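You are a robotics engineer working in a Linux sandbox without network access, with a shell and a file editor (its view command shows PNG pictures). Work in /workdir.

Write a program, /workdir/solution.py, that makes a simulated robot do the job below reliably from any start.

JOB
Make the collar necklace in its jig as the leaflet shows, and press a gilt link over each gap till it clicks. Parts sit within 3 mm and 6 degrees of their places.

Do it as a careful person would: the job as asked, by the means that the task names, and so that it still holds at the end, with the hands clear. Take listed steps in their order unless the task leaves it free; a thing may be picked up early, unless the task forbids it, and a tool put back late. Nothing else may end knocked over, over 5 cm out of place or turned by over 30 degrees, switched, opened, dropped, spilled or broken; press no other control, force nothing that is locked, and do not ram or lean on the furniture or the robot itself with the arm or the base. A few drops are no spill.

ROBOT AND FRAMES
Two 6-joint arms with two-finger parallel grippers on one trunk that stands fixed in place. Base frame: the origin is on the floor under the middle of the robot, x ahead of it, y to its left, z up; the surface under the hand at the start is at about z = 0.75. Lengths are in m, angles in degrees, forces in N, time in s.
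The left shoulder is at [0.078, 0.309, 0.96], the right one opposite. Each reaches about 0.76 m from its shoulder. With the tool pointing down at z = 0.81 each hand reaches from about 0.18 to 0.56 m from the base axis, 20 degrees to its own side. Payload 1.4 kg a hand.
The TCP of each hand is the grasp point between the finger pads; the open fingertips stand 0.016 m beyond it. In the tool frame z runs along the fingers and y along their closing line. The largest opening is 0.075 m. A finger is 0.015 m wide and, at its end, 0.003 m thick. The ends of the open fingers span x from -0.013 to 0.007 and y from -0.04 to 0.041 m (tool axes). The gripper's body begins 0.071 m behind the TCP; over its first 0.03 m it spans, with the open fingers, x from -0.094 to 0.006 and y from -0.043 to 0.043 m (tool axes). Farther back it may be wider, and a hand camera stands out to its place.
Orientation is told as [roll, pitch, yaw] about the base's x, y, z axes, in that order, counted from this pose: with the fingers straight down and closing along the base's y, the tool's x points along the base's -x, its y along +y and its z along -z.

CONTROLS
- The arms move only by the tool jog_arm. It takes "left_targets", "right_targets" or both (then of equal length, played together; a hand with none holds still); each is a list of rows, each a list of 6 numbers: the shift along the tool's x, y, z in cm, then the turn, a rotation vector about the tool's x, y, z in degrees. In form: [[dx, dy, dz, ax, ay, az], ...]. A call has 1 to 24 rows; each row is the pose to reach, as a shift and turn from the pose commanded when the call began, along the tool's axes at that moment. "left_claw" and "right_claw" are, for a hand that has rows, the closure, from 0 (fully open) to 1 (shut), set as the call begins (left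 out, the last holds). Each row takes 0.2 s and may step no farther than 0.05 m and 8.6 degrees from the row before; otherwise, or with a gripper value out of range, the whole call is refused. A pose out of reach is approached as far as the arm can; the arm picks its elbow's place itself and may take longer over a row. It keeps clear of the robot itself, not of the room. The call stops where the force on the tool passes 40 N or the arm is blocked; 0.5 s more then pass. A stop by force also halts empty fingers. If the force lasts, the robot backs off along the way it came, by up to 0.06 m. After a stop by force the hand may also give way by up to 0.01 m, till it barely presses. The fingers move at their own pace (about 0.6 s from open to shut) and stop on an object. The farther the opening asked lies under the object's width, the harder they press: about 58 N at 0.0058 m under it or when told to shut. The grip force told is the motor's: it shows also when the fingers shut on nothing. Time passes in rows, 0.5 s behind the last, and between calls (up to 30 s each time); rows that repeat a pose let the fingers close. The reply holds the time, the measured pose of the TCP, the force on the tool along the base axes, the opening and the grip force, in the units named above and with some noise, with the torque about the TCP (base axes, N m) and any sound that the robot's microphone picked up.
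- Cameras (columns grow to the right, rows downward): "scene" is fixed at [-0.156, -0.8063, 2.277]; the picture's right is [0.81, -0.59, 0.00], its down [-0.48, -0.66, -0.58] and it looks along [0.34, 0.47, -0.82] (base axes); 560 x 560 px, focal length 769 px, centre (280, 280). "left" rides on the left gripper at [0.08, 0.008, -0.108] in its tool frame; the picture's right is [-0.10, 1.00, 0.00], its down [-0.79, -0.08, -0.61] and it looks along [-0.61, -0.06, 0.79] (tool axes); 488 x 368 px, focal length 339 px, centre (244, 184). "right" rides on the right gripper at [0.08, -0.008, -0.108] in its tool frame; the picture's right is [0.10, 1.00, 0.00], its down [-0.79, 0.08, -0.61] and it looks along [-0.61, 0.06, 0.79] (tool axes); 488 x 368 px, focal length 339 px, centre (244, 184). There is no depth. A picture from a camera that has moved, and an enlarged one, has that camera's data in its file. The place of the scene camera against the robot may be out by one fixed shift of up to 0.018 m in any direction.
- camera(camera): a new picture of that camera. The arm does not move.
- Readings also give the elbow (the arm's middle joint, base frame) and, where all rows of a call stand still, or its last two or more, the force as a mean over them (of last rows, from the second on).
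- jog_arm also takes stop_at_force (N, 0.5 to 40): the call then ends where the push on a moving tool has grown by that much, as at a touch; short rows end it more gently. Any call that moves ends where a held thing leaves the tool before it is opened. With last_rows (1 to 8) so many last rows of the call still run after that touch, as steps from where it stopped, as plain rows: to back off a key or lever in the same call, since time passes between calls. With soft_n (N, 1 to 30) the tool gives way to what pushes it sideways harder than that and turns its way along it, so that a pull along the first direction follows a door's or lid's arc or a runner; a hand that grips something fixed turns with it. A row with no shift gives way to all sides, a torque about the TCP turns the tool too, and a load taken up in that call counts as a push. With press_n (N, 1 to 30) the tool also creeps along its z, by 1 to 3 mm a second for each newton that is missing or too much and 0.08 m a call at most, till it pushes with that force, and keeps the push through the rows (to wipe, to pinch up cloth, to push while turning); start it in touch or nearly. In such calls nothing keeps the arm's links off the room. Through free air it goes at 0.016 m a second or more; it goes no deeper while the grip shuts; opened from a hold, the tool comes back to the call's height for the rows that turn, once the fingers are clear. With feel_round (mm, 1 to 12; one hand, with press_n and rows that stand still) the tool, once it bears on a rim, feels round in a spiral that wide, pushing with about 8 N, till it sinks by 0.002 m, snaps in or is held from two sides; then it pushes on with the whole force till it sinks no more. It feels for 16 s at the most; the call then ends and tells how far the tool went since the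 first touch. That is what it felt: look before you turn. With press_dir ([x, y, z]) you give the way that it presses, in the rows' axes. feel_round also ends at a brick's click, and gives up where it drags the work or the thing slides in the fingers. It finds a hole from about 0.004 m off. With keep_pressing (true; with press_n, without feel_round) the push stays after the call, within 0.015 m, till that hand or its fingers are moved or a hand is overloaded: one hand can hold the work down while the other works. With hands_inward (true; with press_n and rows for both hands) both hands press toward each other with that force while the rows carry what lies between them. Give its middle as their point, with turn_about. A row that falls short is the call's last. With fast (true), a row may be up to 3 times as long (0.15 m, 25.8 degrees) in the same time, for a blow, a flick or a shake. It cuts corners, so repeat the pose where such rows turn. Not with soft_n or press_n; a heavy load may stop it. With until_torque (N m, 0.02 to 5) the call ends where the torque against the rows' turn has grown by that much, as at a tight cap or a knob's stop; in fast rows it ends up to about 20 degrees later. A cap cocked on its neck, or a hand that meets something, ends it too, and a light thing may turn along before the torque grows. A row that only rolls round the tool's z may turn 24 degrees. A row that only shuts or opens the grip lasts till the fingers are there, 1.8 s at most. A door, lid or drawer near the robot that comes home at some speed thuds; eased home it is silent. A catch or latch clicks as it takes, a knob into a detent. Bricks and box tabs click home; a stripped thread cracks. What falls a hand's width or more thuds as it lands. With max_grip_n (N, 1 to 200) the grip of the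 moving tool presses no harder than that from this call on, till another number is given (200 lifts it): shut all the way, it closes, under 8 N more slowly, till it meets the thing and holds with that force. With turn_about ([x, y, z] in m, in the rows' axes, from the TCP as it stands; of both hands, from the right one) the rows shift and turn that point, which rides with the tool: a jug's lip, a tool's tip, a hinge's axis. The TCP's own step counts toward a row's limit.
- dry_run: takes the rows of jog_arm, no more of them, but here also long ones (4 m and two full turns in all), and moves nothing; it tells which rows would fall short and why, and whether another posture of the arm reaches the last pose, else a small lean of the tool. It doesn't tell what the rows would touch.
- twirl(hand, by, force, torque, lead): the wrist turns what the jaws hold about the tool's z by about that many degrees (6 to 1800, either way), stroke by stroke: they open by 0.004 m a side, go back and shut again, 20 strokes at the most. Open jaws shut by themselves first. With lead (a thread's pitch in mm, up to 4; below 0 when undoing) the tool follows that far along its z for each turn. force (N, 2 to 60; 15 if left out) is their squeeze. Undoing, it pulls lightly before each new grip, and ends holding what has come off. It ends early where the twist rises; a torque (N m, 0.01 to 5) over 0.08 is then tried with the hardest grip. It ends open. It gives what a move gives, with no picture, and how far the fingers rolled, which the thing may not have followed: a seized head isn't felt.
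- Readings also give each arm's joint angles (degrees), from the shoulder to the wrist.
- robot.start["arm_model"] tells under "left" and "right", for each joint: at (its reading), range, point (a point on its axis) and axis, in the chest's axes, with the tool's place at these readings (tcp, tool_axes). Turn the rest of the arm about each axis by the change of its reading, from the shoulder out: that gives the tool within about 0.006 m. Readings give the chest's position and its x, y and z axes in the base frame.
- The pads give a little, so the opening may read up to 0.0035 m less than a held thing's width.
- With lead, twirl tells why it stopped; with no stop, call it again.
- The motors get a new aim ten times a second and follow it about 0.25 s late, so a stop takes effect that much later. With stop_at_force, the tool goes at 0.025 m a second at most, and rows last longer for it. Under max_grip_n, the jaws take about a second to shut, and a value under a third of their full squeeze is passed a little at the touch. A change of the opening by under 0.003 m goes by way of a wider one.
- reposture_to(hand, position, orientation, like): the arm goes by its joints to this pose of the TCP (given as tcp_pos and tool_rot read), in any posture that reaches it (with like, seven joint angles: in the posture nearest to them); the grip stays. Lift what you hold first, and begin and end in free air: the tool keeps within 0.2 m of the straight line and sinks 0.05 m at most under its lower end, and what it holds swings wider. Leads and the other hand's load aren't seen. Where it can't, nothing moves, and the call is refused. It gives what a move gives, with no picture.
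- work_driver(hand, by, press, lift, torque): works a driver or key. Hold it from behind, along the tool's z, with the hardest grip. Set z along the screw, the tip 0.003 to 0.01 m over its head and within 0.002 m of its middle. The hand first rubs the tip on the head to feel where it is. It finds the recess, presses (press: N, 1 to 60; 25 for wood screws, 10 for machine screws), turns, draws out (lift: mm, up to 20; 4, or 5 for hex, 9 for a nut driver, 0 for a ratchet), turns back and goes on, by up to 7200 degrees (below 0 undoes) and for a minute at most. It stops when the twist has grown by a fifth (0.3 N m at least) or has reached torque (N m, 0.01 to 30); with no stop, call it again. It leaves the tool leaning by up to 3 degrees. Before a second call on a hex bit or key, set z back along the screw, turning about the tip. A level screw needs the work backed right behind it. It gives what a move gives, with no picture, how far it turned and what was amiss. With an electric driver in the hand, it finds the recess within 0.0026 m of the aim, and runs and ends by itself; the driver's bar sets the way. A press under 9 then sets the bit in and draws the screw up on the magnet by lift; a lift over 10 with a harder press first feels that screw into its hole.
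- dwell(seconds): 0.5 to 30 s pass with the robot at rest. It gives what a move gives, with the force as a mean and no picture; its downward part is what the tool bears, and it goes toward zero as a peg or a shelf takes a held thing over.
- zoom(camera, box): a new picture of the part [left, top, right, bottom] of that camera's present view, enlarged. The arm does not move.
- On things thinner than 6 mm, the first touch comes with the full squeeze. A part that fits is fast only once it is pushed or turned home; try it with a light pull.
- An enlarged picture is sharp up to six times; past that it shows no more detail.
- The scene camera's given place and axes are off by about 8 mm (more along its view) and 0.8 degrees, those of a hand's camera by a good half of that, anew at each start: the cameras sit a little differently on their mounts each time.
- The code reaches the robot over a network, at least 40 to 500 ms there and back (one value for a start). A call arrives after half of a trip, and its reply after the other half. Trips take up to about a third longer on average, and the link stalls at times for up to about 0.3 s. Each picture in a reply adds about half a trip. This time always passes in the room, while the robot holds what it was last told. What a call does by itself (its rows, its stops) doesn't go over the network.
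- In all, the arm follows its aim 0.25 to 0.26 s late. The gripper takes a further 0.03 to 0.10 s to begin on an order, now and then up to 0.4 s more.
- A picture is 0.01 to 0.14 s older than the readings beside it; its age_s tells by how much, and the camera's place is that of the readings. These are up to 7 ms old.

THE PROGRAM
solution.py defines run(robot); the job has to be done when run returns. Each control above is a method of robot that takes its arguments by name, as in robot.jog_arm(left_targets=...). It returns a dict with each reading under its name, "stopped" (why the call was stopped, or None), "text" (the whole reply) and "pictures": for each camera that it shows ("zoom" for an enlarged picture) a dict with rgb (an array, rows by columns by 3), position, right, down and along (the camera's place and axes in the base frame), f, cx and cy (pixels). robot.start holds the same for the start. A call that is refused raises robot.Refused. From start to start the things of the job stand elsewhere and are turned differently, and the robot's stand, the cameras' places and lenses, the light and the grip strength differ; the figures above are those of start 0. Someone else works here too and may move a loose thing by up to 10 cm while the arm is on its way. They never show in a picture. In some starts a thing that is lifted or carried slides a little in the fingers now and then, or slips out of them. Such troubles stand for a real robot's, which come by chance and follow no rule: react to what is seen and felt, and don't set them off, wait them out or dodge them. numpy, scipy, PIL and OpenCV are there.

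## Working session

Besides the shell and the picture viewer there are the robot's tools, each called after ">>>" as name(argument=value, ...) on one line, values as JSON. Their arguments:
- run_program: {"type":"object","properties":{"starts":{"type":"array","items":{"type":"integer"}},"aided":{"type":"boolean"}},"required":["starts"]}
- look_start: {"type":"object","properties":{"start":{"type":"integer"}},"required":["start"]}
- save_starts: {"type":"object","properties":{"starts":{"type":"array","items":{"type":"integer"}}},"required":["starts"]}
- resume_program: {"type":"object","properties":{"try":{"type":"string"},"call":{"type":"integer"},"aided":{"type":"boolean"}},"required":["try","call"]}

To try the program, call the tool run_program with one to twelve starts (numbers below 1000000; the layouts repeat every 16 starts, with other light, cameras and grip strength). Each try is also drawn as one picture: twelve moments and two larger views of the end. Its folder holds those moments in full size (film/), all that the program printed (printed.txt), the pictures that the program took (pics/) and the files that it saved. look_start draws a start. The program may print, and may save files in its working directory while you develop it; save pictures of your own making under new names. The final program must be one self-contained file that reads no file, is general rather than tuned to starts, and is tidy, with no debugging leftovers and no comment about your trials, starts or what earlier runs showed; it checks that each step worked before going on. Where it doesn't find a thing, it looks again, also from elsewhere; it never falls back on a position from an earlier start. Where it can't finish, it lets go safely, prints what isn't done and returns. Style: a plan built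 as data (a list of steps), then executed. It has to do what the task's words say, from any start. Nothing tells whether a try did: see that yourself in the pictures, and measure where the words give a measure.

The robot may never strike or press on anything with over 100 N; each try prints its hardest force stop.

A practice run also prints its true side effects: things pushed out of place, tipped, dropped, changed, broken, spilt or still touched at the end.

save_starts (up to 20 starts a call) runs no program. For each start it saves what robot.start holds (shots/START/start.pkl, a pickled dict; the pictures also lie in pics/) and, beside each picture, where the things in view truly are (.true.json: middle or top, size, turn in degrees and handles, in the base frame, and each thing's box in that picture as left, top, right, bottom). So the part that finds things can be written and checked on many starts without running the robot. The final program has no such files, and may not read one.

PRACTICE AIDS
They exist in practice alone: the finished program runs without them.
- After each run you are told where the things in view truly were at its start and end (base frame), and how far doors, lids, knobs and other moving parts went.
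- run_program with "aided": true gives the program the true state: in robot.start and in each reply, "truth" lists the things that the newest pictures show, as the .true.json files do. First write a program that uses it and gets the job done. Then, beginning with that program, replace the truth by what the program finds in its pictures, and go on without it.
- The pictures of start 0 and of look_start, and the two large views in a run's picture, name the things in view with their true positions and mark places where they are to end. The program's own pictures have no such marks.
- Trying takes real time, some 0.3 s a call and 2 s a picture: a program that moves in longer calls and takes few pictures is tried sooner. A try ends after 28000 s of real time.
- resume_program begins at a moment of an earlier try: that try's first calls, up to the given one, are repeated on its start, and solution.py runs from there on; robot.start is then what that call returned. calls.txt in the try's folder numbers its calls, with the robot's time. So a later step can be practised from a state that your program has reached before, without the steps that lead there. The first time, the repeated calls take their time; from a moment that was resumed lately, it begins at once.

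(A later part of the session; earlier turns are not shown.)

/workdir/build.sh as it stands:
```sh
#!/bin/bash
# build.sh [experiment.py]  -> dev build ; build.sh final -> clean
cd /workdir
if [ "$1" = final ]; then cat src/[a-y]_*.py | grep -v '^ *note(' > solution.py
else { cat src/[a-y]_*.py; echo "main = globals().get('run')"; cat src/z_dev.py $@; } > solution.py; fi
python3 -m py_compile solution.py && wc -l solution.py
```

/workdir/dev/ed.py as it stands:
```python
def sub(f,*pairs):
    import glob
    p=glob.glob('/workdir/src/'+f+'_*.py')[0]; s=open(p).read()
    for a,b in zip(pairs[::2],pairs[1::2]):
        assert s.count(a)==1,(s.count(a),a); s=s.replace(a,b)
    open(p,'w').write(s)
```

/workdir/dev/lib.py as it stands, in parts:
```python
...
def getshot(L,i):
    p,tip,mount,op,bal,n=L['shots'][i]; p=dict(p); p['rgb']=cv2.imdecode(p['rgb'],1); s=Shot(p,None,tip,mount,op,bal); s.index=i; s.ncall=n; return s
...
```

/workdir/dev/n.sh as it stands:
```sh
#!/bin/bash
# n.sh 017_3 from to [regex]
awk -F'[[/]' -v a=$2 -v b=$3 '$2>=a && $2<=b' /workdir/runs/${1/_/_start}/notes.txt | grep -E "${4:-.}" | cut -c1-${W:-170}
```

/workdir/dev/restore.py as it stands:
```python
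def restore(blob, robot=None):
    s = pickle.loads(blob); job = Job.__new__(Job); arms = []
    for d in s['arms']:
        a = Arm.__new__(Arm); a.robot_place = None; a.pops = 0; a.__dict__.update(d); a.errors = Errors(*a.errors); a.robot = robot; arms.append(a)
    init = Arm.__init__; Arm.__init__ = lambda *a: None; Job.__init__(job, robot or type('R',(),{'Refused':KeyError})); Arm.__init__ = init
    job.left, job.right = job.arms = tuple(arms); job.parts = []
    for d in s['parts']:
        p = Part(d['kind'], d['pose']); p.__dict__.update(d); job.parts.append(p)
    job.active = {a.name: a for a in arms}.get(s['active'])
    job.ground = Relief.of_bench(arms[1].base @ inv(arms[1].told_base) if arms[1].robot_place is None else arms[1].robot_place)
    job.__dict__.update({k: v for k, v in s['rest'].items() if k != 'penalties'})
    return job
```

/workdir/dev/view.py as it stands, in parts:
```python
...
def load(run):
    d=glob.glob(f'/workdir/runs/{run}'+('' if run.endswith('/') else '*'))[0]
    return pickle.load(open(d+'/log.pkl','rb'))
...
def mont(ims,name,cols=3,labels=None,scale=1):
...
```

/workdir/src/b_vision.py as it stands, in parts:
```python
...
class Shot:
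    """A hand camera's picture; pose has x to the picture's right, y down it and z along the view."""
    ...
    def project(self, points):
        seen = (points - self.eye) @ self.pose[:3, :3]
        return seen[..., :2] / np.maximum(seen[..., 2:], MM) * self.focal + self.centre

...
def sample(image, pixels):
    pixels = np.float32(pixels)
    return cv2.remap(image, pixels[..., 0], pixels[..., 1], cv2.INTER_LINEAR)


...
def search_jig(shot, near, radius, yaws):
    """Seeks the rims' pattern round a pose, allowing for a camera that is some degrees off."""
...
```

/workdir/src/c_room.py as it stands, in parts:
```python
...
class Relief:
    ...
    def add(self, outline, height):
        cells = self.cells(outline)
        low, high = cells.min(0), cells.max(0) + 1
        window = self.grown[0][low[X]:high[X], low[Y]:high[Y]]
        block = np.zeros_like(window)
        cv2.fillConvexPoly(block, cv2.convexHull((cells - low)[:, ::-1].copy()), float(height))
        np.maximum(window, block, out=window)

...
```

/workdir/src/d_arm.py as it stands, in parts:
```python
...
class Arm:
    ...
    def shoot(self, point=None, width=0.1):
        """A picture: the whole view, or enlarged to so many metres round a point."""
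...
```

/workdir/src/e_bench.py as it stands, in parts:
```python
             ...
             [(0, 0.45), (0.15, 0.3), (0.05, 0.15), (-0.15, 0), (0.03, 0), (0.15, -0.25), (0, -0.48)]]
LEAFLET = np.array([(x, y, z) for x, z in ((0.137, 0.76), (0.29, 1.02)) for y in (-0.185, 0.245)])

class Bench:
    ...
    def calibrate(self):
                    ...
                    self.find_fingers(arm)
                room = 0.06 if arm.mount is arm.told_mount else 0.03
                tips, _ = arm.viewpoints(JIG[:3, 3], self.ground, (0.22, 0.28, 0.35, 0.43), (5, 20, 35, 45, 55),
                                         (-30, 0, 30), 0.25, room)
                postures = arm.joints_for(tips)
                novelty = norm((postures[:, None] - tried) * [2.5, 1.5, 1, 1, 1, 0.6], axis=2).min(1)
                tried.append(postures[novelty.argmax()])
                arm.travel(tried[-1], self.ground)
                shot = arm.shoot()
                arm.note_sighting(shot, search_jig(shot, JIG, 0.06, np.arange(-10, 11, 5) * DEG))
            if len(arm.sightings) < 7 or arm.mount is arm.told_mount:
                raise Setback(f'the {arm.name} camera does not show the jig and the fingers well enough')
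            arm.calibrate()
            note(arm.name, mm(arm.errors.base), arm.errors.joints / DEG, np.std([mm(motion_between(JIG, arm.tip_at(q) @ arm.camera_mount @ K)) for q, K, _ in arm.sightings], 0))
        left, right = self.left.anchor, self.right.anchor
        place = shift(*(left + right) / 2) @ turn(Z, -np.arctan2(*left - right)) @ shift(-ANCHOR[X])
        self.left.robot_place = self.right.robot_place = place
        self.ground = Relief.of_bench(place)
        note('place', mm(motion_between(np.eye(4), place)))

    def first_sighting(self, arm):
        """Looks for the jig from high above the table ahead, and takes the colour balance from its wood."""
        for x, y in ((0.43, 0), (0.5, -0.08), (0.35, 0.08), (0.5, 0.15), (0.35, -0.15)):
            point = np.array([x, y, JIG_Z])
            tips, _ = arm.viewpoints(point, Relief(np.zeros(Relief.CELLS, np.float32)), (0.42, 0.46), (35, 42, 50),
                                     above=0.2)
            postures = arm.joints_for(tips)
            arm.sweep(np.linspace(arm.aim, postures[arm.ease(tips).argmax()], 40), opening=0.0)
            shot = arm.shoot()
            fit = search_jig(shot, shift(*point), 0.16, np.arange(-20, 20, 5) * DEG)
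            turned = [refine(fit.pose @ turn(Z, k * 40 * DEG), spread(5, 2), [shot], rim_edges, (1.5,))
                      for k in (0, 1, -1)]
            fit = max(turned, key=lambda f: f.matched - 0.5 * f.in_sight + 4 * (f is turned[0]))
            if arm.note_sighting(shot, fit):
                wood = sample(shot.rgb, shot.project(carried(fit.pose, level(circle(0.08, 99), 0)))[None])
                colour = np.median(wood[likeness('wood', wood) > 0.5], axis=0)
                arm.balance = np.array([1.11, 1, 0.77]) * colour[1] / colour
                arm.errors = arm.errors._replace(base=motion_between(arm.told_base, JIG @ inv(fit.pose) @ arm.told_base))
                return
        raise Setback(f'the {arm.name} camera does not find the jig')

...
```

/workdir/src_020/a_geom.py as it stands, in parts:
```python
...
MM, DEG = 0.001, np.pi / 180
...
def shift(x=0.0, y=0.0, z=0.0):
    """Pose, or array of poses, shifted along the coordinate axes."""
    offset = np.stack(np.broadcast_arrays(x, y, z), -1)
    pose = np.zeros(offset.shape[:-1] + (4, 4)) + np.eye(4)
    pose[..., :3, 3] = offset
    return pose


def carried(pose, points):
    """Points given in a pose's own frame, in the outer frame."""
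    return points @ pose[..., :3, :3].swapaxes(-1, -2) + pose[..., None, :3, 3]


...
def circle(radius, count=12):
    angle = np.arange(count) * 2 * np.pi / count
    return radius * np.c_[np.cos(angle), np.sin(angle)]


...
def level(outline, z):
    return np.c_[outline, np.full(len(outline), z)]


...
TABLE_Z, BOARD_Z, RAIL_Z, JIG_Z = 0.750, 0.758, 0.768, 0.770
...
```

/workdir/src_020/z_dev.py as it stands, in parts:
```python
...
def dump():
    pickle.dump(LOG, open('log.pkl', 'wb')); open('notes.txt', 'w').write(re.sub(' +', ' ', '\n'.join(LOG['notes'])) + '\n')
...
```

View /workdir/pics/a.png

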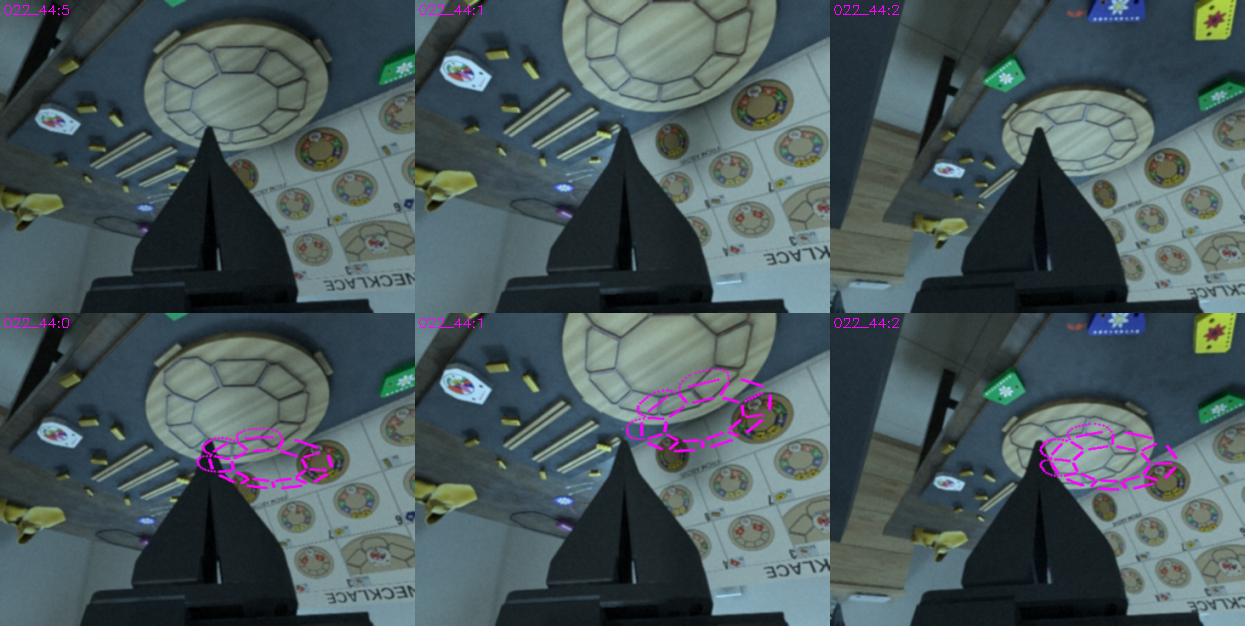

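```bash
cd /workdir/dev && cat > t69.py <<'EOF'
from lib import *
done=set(); keep=[]
for d in sorted(glob.glob('../runs/0[12][0-9]_*'))[::-1]:
    s=d.split('start')[1]
    if s in done: continue
    try: L=load(d[8:]+'/'); F=[f for f in L['fits'] if f['who']=='first_sighting']
    except Exception as e: continue
    if not F: continue
    done.add(s)
    for i in sorted({f['shots'][0] for f in F})[:2]:
        sh=getshot(L,i); f=max((f for f in F if f['shots'][0]==i),key=lambda f:f['matched']); pose=f['pose'] if s!='44' else shift(.461,.05,.77)
        w=sample(sh.rgb,sh.project(carried(pose,level(circle(.08,99),0)))[None])[0]; c=np.median(w,0)
        px=sh.rgb[sh.free>0]; m=px.mean(0); med=np.median(px/px[:,1:2].clip(1),0)
        later=[np.median(sample(t.rgb,t.project(carried(g['pose'],level(circle(.08,99),0)))[None])[0][:,1]) for g in L['fits'] if g['who']=='search_jig' and i<g['shots'][0]<i+12 and g['matched']>100 for t in [getshot(L,g['shots'][0])]]
        print(s,i,c.round(),(c/c[1])[::2],'mean',(c/m/(c/m)[1])[::2],'med',(c/med/c[1])[::2],round(m[1]),f"{f['matched']/f['n']:.2f}",np.percentile(later,[0,100]).round() if later else '')
        keep.append((s,i,L['shots'][i],pose))
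pickle.dump(keep,open('/tmp/first.pkl','wb'))
EOF
python3 t69.py
```

```text
46 0 [207. 192. 161.] [1.08 0.84] mean [1.04 0.92] med [1.05 0.9 ] 125 0.90 [104. 154.]
46 14 [152. 131. 101.] [1.16 0.77] mean [1.09 0.85] med [1.09 0.83] 88 1.00 [119. 147.]
45 0 [205. 191. 167.] [1.07 0.87] mean [1.03 0.93] med [1.02 0.92] 118 0.69 [148. 190.]
45 14 [251. 231. 184.] [1.09 0.8 ] mean [1.08 0.85] med [1.09 0.84] 146 0.92 [210. 254.]
44 0 [107. 123. 112.] [0.87 0.9 ] mean [1.05 0.9 ] med [1.04 0.89] 96 0.02 
44 1 [111. 127. 112.] [0.87 0.89] mean [1.04 0.89] med [1.04 0.87] 112 0.01 
34 0 [154. 146. 123.] [1.05 0.84] mean [1.05 0.9 ] med [1.07 0.85] 103 0.59 [117. 152.]
34 14 [207. 190. 150.] [1.09 0.79] mean [1.08 0.85] med [1.09 0.81] 165 0.97 [169. 201.]
43 0 [202. 179. 138.] [1.13 0.77] mean [1.03 0.91] med [1.04 0.88] 131 0.98 [117. 179.]
43 14 [203. 174. 130.] [1.16 0.74] mean [1.1  0.85] med [1.11 0.83] 120 1.00 [134. 159.]
42 0 [174. 154. 120.] [1.13 0.78] mean [1.05 0.91] med [1.06 0.88] 113 0.98 [107. 147.]
42 14 [132. 117.  88.] [1.13 0.75] mean [1.09 0.86] med [1.09 0.83] 87 0.94 [ 83. 126.]
39 0 [227. 211. 177.] [1.07 0.84] mean [1.03 0.94] med [1.03 0.92] 133 0.91 [130. 159.]
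39 14 [176. 168. 136.] [1.04 0.81] mean [1.09 0.86] med [1.09 0.85] 116 0.96 [123. 169.]
38 0 [177. 161. 137.] [1.1  0.85] mean [1.04 0.93] med [1.05 0.88] 112 0.98 [124. 179.]
38 14 [150. 135. 105.] [1.11 0.77] mean [1.08 0.85] med [1.08 0.8 ] 97 0.97 [120. 147.]
35 0 [204. 189. 149.] [1.08 0.79] mean [1.05 0.9 ] med [1.06 0.87] 132 0.99 [108. 185.]
35 14 [185. 159. 117.] [1.17 0.74] mean [1.09 0.87] med [1.09 0.85] 117 1.00 [130. 172.]
33 0 [184. 171. 146.] [1.08 0.86] mean [1.06 0.9 ] med [1.07 0.87] 115 0.96 [128. 172.]
33 14 [168. 150. 115.] [1.12 0.77] mean [1.09 0.84] med [1.09 0.79] 116 0.99 [119. 159.]
32 0 [202. 180. 138.] [1.12 0.77] mean [1.06 0.93] med [1.06 0.88] 122 1.00 [128. 173.]
32 14 [187. 165. 125.] [1.13 0.75] mean [1.09 0.86] med [1.1  0.83] 125 0.94 [109. 150.]
9 0 [181. 180. 147.] [1.01 0.81] mean [1.02 0.92] med [1.01 0.9 ] 119 0.50 [153. 186.]
9 14 [175. 157. 116.] [1.11 0.74] mean [1.07 0.88] med [1.07 0.85] 112 0.99 [132. 164.]
8 0 [149. 136. 110.] [1.09 0.81] mean [1.03 0.92] med [1.03 0.89] 105 0.98 [100. 160.]
8 14 [181. 171. 133.] [1.06 0.78] mean [1.08 0.86] med [1.08 0.84] 120 0.99 [123. 164.]
21 0 [219. 210. 177.] [1.04 0.85] mean [1.05 0.92] med [1.05 0.89] 146 0.90 [140. 195.]
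21 14 [214. 195. 151.] [1.09 0.77] mean [1.09 0.87] med [1.08 0.84] 143 1.00 [135. 192.]
20 0 [224. 206. 179.] [1.09 0.87] mean [1.03 0.92] med [1.05 0.9 ] 132 0.75 [124. 171.]
20 14 [173. 156. 126.] [1.11 0.8 ] mean [1.07 0.88] med [1.06 0.86] 115 0.98 [121. 164.]
5 0 [198. 174. 135.] [1.14 0.78] mean [1.08 0.92] med [1.09 0.87] 132 1.00 [104. 159.]
5 14 [217. 181. 134.] [1.19 0.74] mean [1.1  0.87] med [1.11 0.84] 139 1.00 [ 96. 143.]
3 0 [216. 196. 168.] [1.1  0.86] mean [1.05 0.92] med [1.06 0.9 ] 138 0.96 [136. 203.]
3 14 [224. 202. 160.] [1.11 0.79] mean [1.07 0.86] med [1.07 0.83] 143 1.00 [154. 204.]
4 0 [238. 214. 173.] [1.11 0.81] mean [1.07 0.88] med [1.1  0.86] 148 0.85 [179. 222.]
4 14 [210. 187. 139.] [1.12 0.74] mean [1.09 0.85] med [1.09 0.82] 153 0.97 [154. 185.]
1 0 [233. 209. 160.] [1.11 0.77] mean [1.07 0.89] med [1.09 0.86] 146 0.99 [113. 186.]
1 14 [201. 173. 123.] [1.16 0.71] mean [1.09 0.85] med [1.09 0.82] 139 0.98 [106. 178.]
0 0 [190. 187. 157.] [1.01 0.84] mean [1.03 0.95] med [1.03 0.91] 123 0.54 [120. 155.]
0 14 [166. 153. 120.] [1.08 0.78] mean [1.08 0.87] med [1.06 0.85] 113 0.98 [134. 169.]
7 0 [240. 218. 186.] [1.1  0.85] mean [1.04 0.93] med [1.05 0.9 ] 141 0.89 [125. 224.]
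7 14 [254. 234. 186.] [1.08 0.79] mean [1.05 0.86] med [1.06 0.83] 157 0.97 [180. 218.]
6 0 [163. 146. 119.] [1.11 0.81] mean [1.01 0.94] med [1.01 0.92] 100 1.00 [115. 155.]
6 14 [154. 138. 106.] [1.12 0.77] mean [1.06 0.87] med [1.05 0.84] 99 0.98 [124. 158.]
2 0 [151. 142. 119.] [1.06 0.84] mean [1.06 0.91] med [1.07 0.85] 99 0.76 [120. 146.]
2 14 [164. 136.  99.] [1.2  0.73] mean [1.09 0.83] med [1.1  0.79] 115 0.97 [124. 149.]
30 0 [246. 234. 196.] [1.05 0.84] mean [1.03 0.91] med [1.04 0.89] 149 0.90 [158. 206.]
30 14 [205. 189. 142.] [1.08 0.75] mean [1.09 0.85] med [1.09 0.83] 133 0.95 [166. 193.]
23 0 [189. 177. 156.] [1.06 0.88] mean [1.05 0.95] med [1.05 0.92] 110 0.76 [141. 183.]
23 14 [157. 149. 122.] [1.05 0.82] mean [1.09 0.86] med [1.09 0.84] 100 0.91 [111. 141.]
18 0 [172. 159. 137.] [1.08 0.86] mean [1.04 0.93] med [1.05 0.91] 110 0.61 [134. 163.]
18 14 [180. 156. 122.] [1.15 0.78] mean [1.07 0.87] med [1.06 0.85] 131 0.84 [143. 183.]
17 0 [236. 223. 180.] [1.06 0.81] mean [1.05 0.91] med [1.06 0.87] 149 0.90 [156. 217.]
17 14 [178. 163. 122.] [1.09 0.75] mean [1.09 0.86] med [1.08 0.83] 124 0.90 [151. 189.]
```

```bash
cd /workdir/dev && cat > e63.py <<'EOF'
from ed import sub
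sub('e','''            shot = arm.shoot()
            fit = search_jig(shot, shift(*point), 0.16''','''            shot = arm.shoot()
            average = shot.rgb[shot.free > 0].mean(0)
            arm.balance = arm.balance * ROOM_TINT * np.clip(average[1], 105, 145) / average
            shot = arm.shoot()
            fit = search_jig(shot, shift(*point), 0.16''',
'''arm.balance = np.array([1.11, 1, 0.77]) * colour[1] / colour''','''arm.balance = arm.balance * WOOD_TINT * colour[1] / colour''',
'''LEAFLET = np''','''ROOM_TINT, WOOD_TINT = (1.045, 1, 0.87), (1.11, 1, 0.77)  # what each camera's colours are balanced to
LEAFLET = np''')
EOF
python3 e63.py; df -h /workdir | tail -1; W=170 ./n.sh 022_46 0 9999 'INJECT|examine link|gone' | tail -22
```

```text
/dev/vda        252G  8.6G   73G  11% /
[904/252] examine link [ -28. -305. 775.] share 0.95/122 at [ -29.8 -305.2 771.6] tilt 0 err [-0.8 -0.2 -0.4] yaw 0.0 truetilt 0
[937/257] INJECT link [-144. -115. 792.]
[950/262] examine link [-144. -114. 768.] share 0.79/127 at [-141.3 -117. 763.3] tilt 180 err [-0.3 -1. 1.3] yaw -0.2 truetilt 180
[953/263] gone link [ 177.4 -236.8 754.4] [np.float64(0.027246977094002034)]
[969/267] examine link [-135. -110. 764.] share 0.94/150 at [-135.5 -111.3 764.8] tilt 90 err [-1.6 -0.8 0.8] yaw -0.3 truetilt 90
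[979/272] examine link [ 58. 34. 768.] share 0.65/65 at [ 59.4 32.8 785.5] tilt 90 err [ -0.3 -13.6 2.5] yaw 67.8 truetilt 0
[983/274] examine link [ 68. 8. 768.] share 0.72/35 at [ 63.7 21.9 777.8] tilt 12 err [-11.7 21.3 -9.1] yaw 19.5 truetilt 0
[987/276] examine link [ 90. 46. 768.] share 0.71/38 at [ 77.4 55.3 767.4] tilt 86 err [ 23.1 3.6 -15.9] yaw -64.5 truetilt 0
[991/278] examine link [ 60. -28. 768.] share 0.31/79 at [ 61.5 -13.2 791.7] tilt 90 err [-14.2 -10.3 8.7] yaw -26.0 truetilt 0
[1012/287] examine link [ 166. -240. 768.] share 0.97/137 at [ 177.1 -237.4 755.2] tilt 180 err [ 1.1 -1.4 1.2] yaw 0.5 truetilt 180
[1033/292] examine link [-135. -185. 765.] share 0.92/153 at [-134.1 -188.4 763.7] tilt 90 err [-0.2 -0.4 -0.3] yaw -0.4 truetilt 90
[1056/297] examine link [ -27. -305. 775.] share 0.97/120 at [ -29.9 -305.5 771.3] tilt 0 err [-0.9 -0.5 -0.7] yaw 0.1 truetilt 0
[1103/305] examine link [ -28. -305. 775.] share 0.95/119 at [ -29.9 -305.2 771.5] tilt 0 err [-0.9 -1.2 -0.5] yaw 0.1 truetilt 0
[1146/313] examine link [-135. -110. 764.] share 0.94/150 at [-134. -110.9 763.8] tilt 90 err [-145.1 -40.4 -19.2] yaw -0.7 truetilt 0
[1168/318] examine link [ -28. -305. 775.] share 0.94/120 at [ -30.1 -304.4 770.9] tilt 0 err [ -43.1 -230.4 -16.1] yaw 79.3 truetilt 0
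[1196/326] examine link [132. -84. 768.] share 0.67/141 at [138.8 -82.8 773.6] tilt 119 err [-3.6 4.8 3.5] yaw -34.0 truetilt 64
[1206/331] examine link [132. -80. 768.] share 0.81/102 at [140.4 -82.7 772.3] tilt 118 err [-3.1 2.6 2.1] yaw -34.1 truetilt 64
[1216/336] examine link [132. -84. 768.] share 0.68/141 at [139.3 -81.8 772.6] tilt 118 err [-3.1 5.8 2.4] yaw -32.3 truetilt 64
[1226/341] examine link [130. -80. 768.] share 0.73/127 at [138.8 -81.5 773.8] tilt 74 err [-0.4 -0.3 0.7] yaw -17.9 truetilt 64
[1236/346] examine link [132. -84. 768.] share 0.68/139 at [139.2 -81.9 773.3] tilt 119 err [-3.2 5.7 3.2] yaw -32.9 truetilt 64
[1246/351] examine link [132. -80. 768.] share 0.74/121 at [139.8 -82. 773.5] tilt 113 err [-3.9 3.2 3.1] yaw -30.6 truetilt 64
[1256/356] examine link [132. -84. 768.] share 0.68/140 at [139.3 -82.7 773.1] tilt 119 err [-3. 4.9 3. ] yaw -32.3 truetilt 64
```

>>> save_starts(starts=[44,101,102,103,104,105,106,107,108,109,110,111,112,113,114,115,116,117,118,119])

```text
shots/44: start.pkl, pics/000_scene.true.json, pics/000_right.true.json, pics/000_left.true.json
shots/101: start.pkl, pics/000_scene.true.json, pics/000_right.true.json, pics/000_left.true.json
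shots/102: start.pkl, pics/000_scene.true.json, pics/000_right.true.json, pics/000_left.true.json
shots/103: start.pkl, pics/000_scene.true.json, pics/000_right.true.json, pics/000_left.true.json
shots/104: start.pkl, pics/000_scene.true.json, pics/000_right.true.json, pics/000_left.true.json
shots/105: start.pkl, pics/000_scene.true.json, pics/000_right.true.json, pics/000_left.true.json
shots/106: start.pkl, pics/000_scene.true.json, pics/000_right.true.json, pics/000_left.true.json
shots/107: start.pkl, pics/000_scene.true.json, pics/000_right.true.json, pics/000_left.true.json
shots/108: start.pkl, pics/000_scene.true.json, pics/000_right.true.json, pics/000_left.true.json
shots/109: start.pkl, pics/000_scene.true.json, pics/000_right.true.json, pics/000_left.true.json
shots/110: start.pkl, pics/000_scene.true.json, pics/000_right.true.json, pics/000_left.true.json
shots/111: start.pkl, pics/000_scene.true.json, pics/000_right.true.json, pics/000_left.true.json
shots/112: start.pkl, pics/000_scene.true.json, pics/000_right.true.json, pics/000_left.true.json
shots/113: start.pkl, pics/000_scene.true.json, pics/000_right.true.json, pics/000_left.true.json
shots/114: start.pkl, pics/000_scene.true.json, pics/000_right.true.json, pics/000_left.true.json
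shots/115: start.pkl, pics/000_scene.true.json, pics/000_right.true.json, pics/000_left.true.json
shots/116: start.pkl, pics/000_scene.true.json, pics/000_right.true.json, pics/000_left.true.json
shots/117: start.pkl, pics/000_scene.true.json, pics/000_right.true.json, pics/000_left.true.json
shots/118: start.pkl, pics/000_scene.true.json, pics/000_right.true.json, pics/000_left.true.json
shots/119: start.pkl, pics/000_scene.true.json, pics/000_right.true.json, pics/000_left.true.json
```

>>> save_starts(starts=[120,121,122,123,124,125,126,127,128,129,130,131,132,133,134,135,136,137,138,139])

```text
shots/120: start.pkl, pics/000_scene.true.json, pics/000_right.true.json, pics/000_left.true.json
shots/121: start.pkl, pics/000_scene.true.json, pics/000_right.true.json, pics/000_left.true.json
shots/122: start.pkl, pics/000_scene.true.json, pics/000_right.true.json, pics/000_left.true.json
shots/123: start.pkl, pics/000_scene.true.json, pics/000_right.true.json, pics/000_left.true.json
shots/124: start.pkl, pics/000_scene.true.json, pics/000_right.true.json, pics/000_left.true.json
shots/125: start.pkl, pics/000_scene.true.json, pics/000_right.true.json, pics/000_left.true.json
shots/126: start.pkl, pics/000_scene.true.json, pics/000_right.true.json, pics/000_left.true.json
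shots/127: start.pkl, pics/000_scene.true.json, pics/000_right.true.json, pics/000_left.true.json
shots/128: start.pkl, pics/000_scene.true.json, pics/000_right.true.json, pics/000_left.true.json
shots/129: start.pkl, pics/000_scene.true.json, pics/000_right.true.json, pics/000_left.true.json
shots/130: start.pkl, pics/000_scene.true.json, pics/000_right.true.json, pics/000_left.true.json
shots/131: start.pkl, pics/000_scene.true.json, pics/000_right.true.json, pics/000_left.true.json
shots/132: start.pkl, pics/000_scene.true.json, pics/000_right.true.json, pics/000_left.true.json
shots/133: start.pkl, pics/000_scene.true.json, pics/000_right.true.json, pics/000_left.true.json
shots/134: start.pkl, pics/000_scene.true.json, pics/000_right.true.json, pics/000_left.true.json
shots/135: start.pkl, pics/000_scene.true.json, pics/000_right.true.json, pics/000_left.true.json
shots/136: start.pkl, pics/000_scene.true.json, pics/000_right.true.json, pics/000_left.true.json
shots/137: start.pkl, pics/000_scene.true.json, pics/000_right.true.json, pics/000_left.true.json
shots/138: start.pkl, pics/000_scene.true.json, pics/000_right.true.json, pics/000_left.true.json
shots/139: start.pkl, pics/000_scene.true.json, pics/000_right.true.json, pics/000_left.true.json
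```

>>> save_starts(starts=[140,141,142,143,144,145,146,147,148,149,150,151,152,153,154,155,156,157,158,159])

```text
shots/140: start.pkl, pics/000_scene.true.json, pics/000_right.true.json, pics/000_left.true.json
shots/141: start.pkl, pics/000_scene.true.json, pics/000_right.true.json, pics/000_left.true.json
shots/142: start.pkl, pics/000_scene.true.json, pics/000_right.true.json, pics/000_left.true.json
shots/143: start.pkl, pics/000_scene.true.json, pics/000_right.true.json, pics/000_left.true.json
shots/144: start.pkl, pics/000_scene.true.json, pics/000_right.true.json, pics/000_left.true.json
shots/145: start.pkl, pics/000_scene.true.json, pics/000_right.true.json, pics/000_left.true.json
shots/146: start.pkl, pics/000_scene.true.json, pics/000_right.true.json, pics/000_left.true.json
shots/147: start.pkl, pics/000_scene.true.json, pics/000_right.true.json, pics/000_left.true.json
shots/148: start.pkl, pics/000_scene.true.json, pics/000_right.true.json, pics/000_left.true.json
shots/149: start.pkl, pics/000_scene.true.json, pics/000_right.true.json, pics/000_left.true.json
shots/150: start.pkl, pics/000_scene.true.json, pics/000_right.true.json, pics/000_left.true.json
shots/151: start.pkl, pics/000_scene.true.json, pics/000_right.true.json, pics/000_left.true.json
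shots/152: start.pkl, pics/000_scene.true.json, pics/000_right.true.json, pics/000_left.true.json
shots/153: start.pkl, pics/000_scene.true.json, pics/000_right.true.json, pics/000_left.true.json
shots/154: start.pkl, pics/000_scene.true.json, pics/000_right.true.json, pics/000_left.true.json
shots/155: start.pkl, pics/000_scene.true.json, pics/000_right.true.json, pics/000_left.true.json
shots/156: start.pkl, pics/000_scene.true.json, pics/000_right.true.json, pics/000_left.true.json
shots/157: start.pkl, pics/000_scene.true.json, pics/000_right.true.json, pics/000_left.true.json
shots/158: start.pkl, pics/000_scene.true.json, pics/000_right.true.json, pics/000_left.true.json
shots/159: start.pkl, pics/000_scene.true.json, pics/000_right.true.json, pics/000_left.true.json
```

```bash
cd /workdir/dev && cat > t70.py <<'EOF'
from lib import *
R=[]
for d in glob.glob('../shots/*'):
    s=int(d.split('/')[-1]); st=pickle.load(open(d+'/start.pkl','rb'))
    for c in ('left','right'):
        p=st['pictures'][c]; im=np.float32(p['rgb']); g=im.mean(2); m=im.mean((0,1))
        hp=g-cv2.GaussianBlur(g,(0,0),1); noise=np.median(abs(hp))*1.48
        e=lambda s:np.percentile(abs(cv2.Sobel(cv2.GaussianBlur(g,(0,0),s),-1,1,0)),99.7)
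        R.append((f'{s}{c[0]}',m[1],m[0]/m[1],m[2]/m[1],noise,e(.4)/e(2),p['f'],(im.max(2)>250).mean(),p['rgb']))
pick=[]
for k,n in enumerate(('mean','r','b','noise','sharp','f','clip'),1):
    R.sort(key=lambda r:r[k]); print(n,*[f'{r[0]}:{r[k]:.2f}' for r in R[:4]],'| med %.2f |'%R[len(R)//2][k],*[f'{r[0]}:{r[k]:.2f}' for r in R[-4:]])
    if k<6: pick+=[(n,R[0]),(n,R[-1])]
mont([r[-1].copy() for n,r in pick],'a',4,[n+' '+r[0] for n,r in pick],.62)
EOF
python3 t70.py
```

```text
mean 105r:67.09 141l:72.27 126r:72.82 6l:74.41 | med 96.70 | 149r:140.19 4l:142.77 149l:144.15 112l:150.36
r 44l:0.80 128l:0.84 145l:0.87 0l:0.87 | med 1.00 | 105l:1.08 6l:1.10 102r:1.10 105r:1.10
b 102r:0.86 1r:0.86 134r:0.87 153r:0.87 | med 0.93 | 44l:1.03 119l:1.04 104l:1.05 128l:1.06
noise 147l:0.77 111r:0.78 141r:0.79 8l:0.80 | med 1.43 | 120r:2.35 131l:2.38 139l:2.45 114r:2.73
sharp 111r:1.70 11r:1.72 107r:1.77 144r:1.79 | med 2.33 | 13l:3.12 114l:3.14 2l:3.16 146l:3.21
f 111r:339.10 11r:339.10 107r:339.10 144r:339.10 | med 339.10 | 13l:339.10 114l:339.10 2l:339.10 146l:339.10
clip 111r:0.00 105r:0.00 10l:0.00 105l:0.00 | med 0.00 | 113r:0.10 112l:0.10 7l:0.12 149r:0.13
```

View /workdir/pics/a.png

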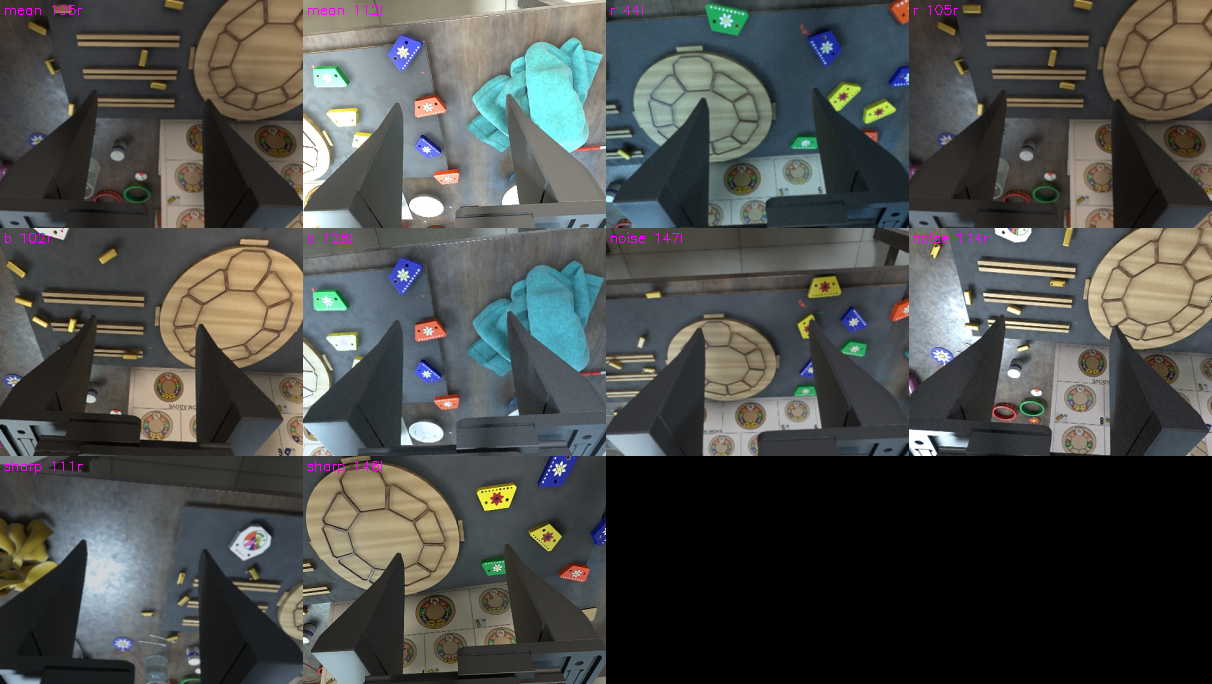

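```bash
cd /workdir/dev && cat > t71.py <<'EOF'
from lib import *
o=[]
for s,i,(p,tip,mount,op,bal,n),pose in pickle.load(open('/tmp/first.pkl','rb')):
    p=dict(p); p['rgb']=cv2.imdecode(p['rgb'],1); sh=Shot(p,None,tip,mount,op,1); a=sh.rgb[sh.free>0].mean(0)
    sh=Shot(p,None,tip,mount,op,np.ones(3)*ROOM_TINT*np.clip(a[1],105,145)/a)
    f=search_jig(sh,shift(.43,0,JIG_Z),.16,np.arange(-20,20,5)*DEG)
    o.append(f'{s}/{i}:{f.share:.2f}'+('' if norm((f.pose-pose)[:3,3])<.005 else '!'))
print(*o)
EOF
time python3 t71.py; cd ..; ./build.sh
```

```text
46/0:0.95 46/14:1.00 45/0:0.98 45/14:0.99 44/0:1.00! 44/1:0.95! 34/0:1.00 34/14:0.97 43/0:0.98 43/14:1.00 42/0:0.98 42/14:0.95 39/0:0.98 39/14:0.99 38/0:0.99 38/14:0.97 35/0:0.99 35/14:1.00 33/0:0.99 33/14:0.99 32/0:1.00 32/14:0.94 9/0:0.97 9/14:0.98 8/0:0.97 8/14:0.99 21/0:0.97 21/14:0.99 20/0:0.91 20/14:0.98 5/0:1.00 5/14:1.00 3/0:0.98 3/14:1.00 4/0:0.92 4/14:0.97 1/0:0.99 1/14:0.98 0/0:0.96 0/14:0.98 7/0:0.93 7/14:0.99 6/0:0.95 6/14:0.98 2/0:1.00 2/14:0.97 30/0:1.00! 30/14:0.99! 23/0:0.99! 23/14:0.95! 18/0:0.88! 18/14:0.96 17/0:1.00! 17/14:0.97!
1875 solution.py
real	0m16.562s
user	0m16.304s
sys	0m0.079s
```

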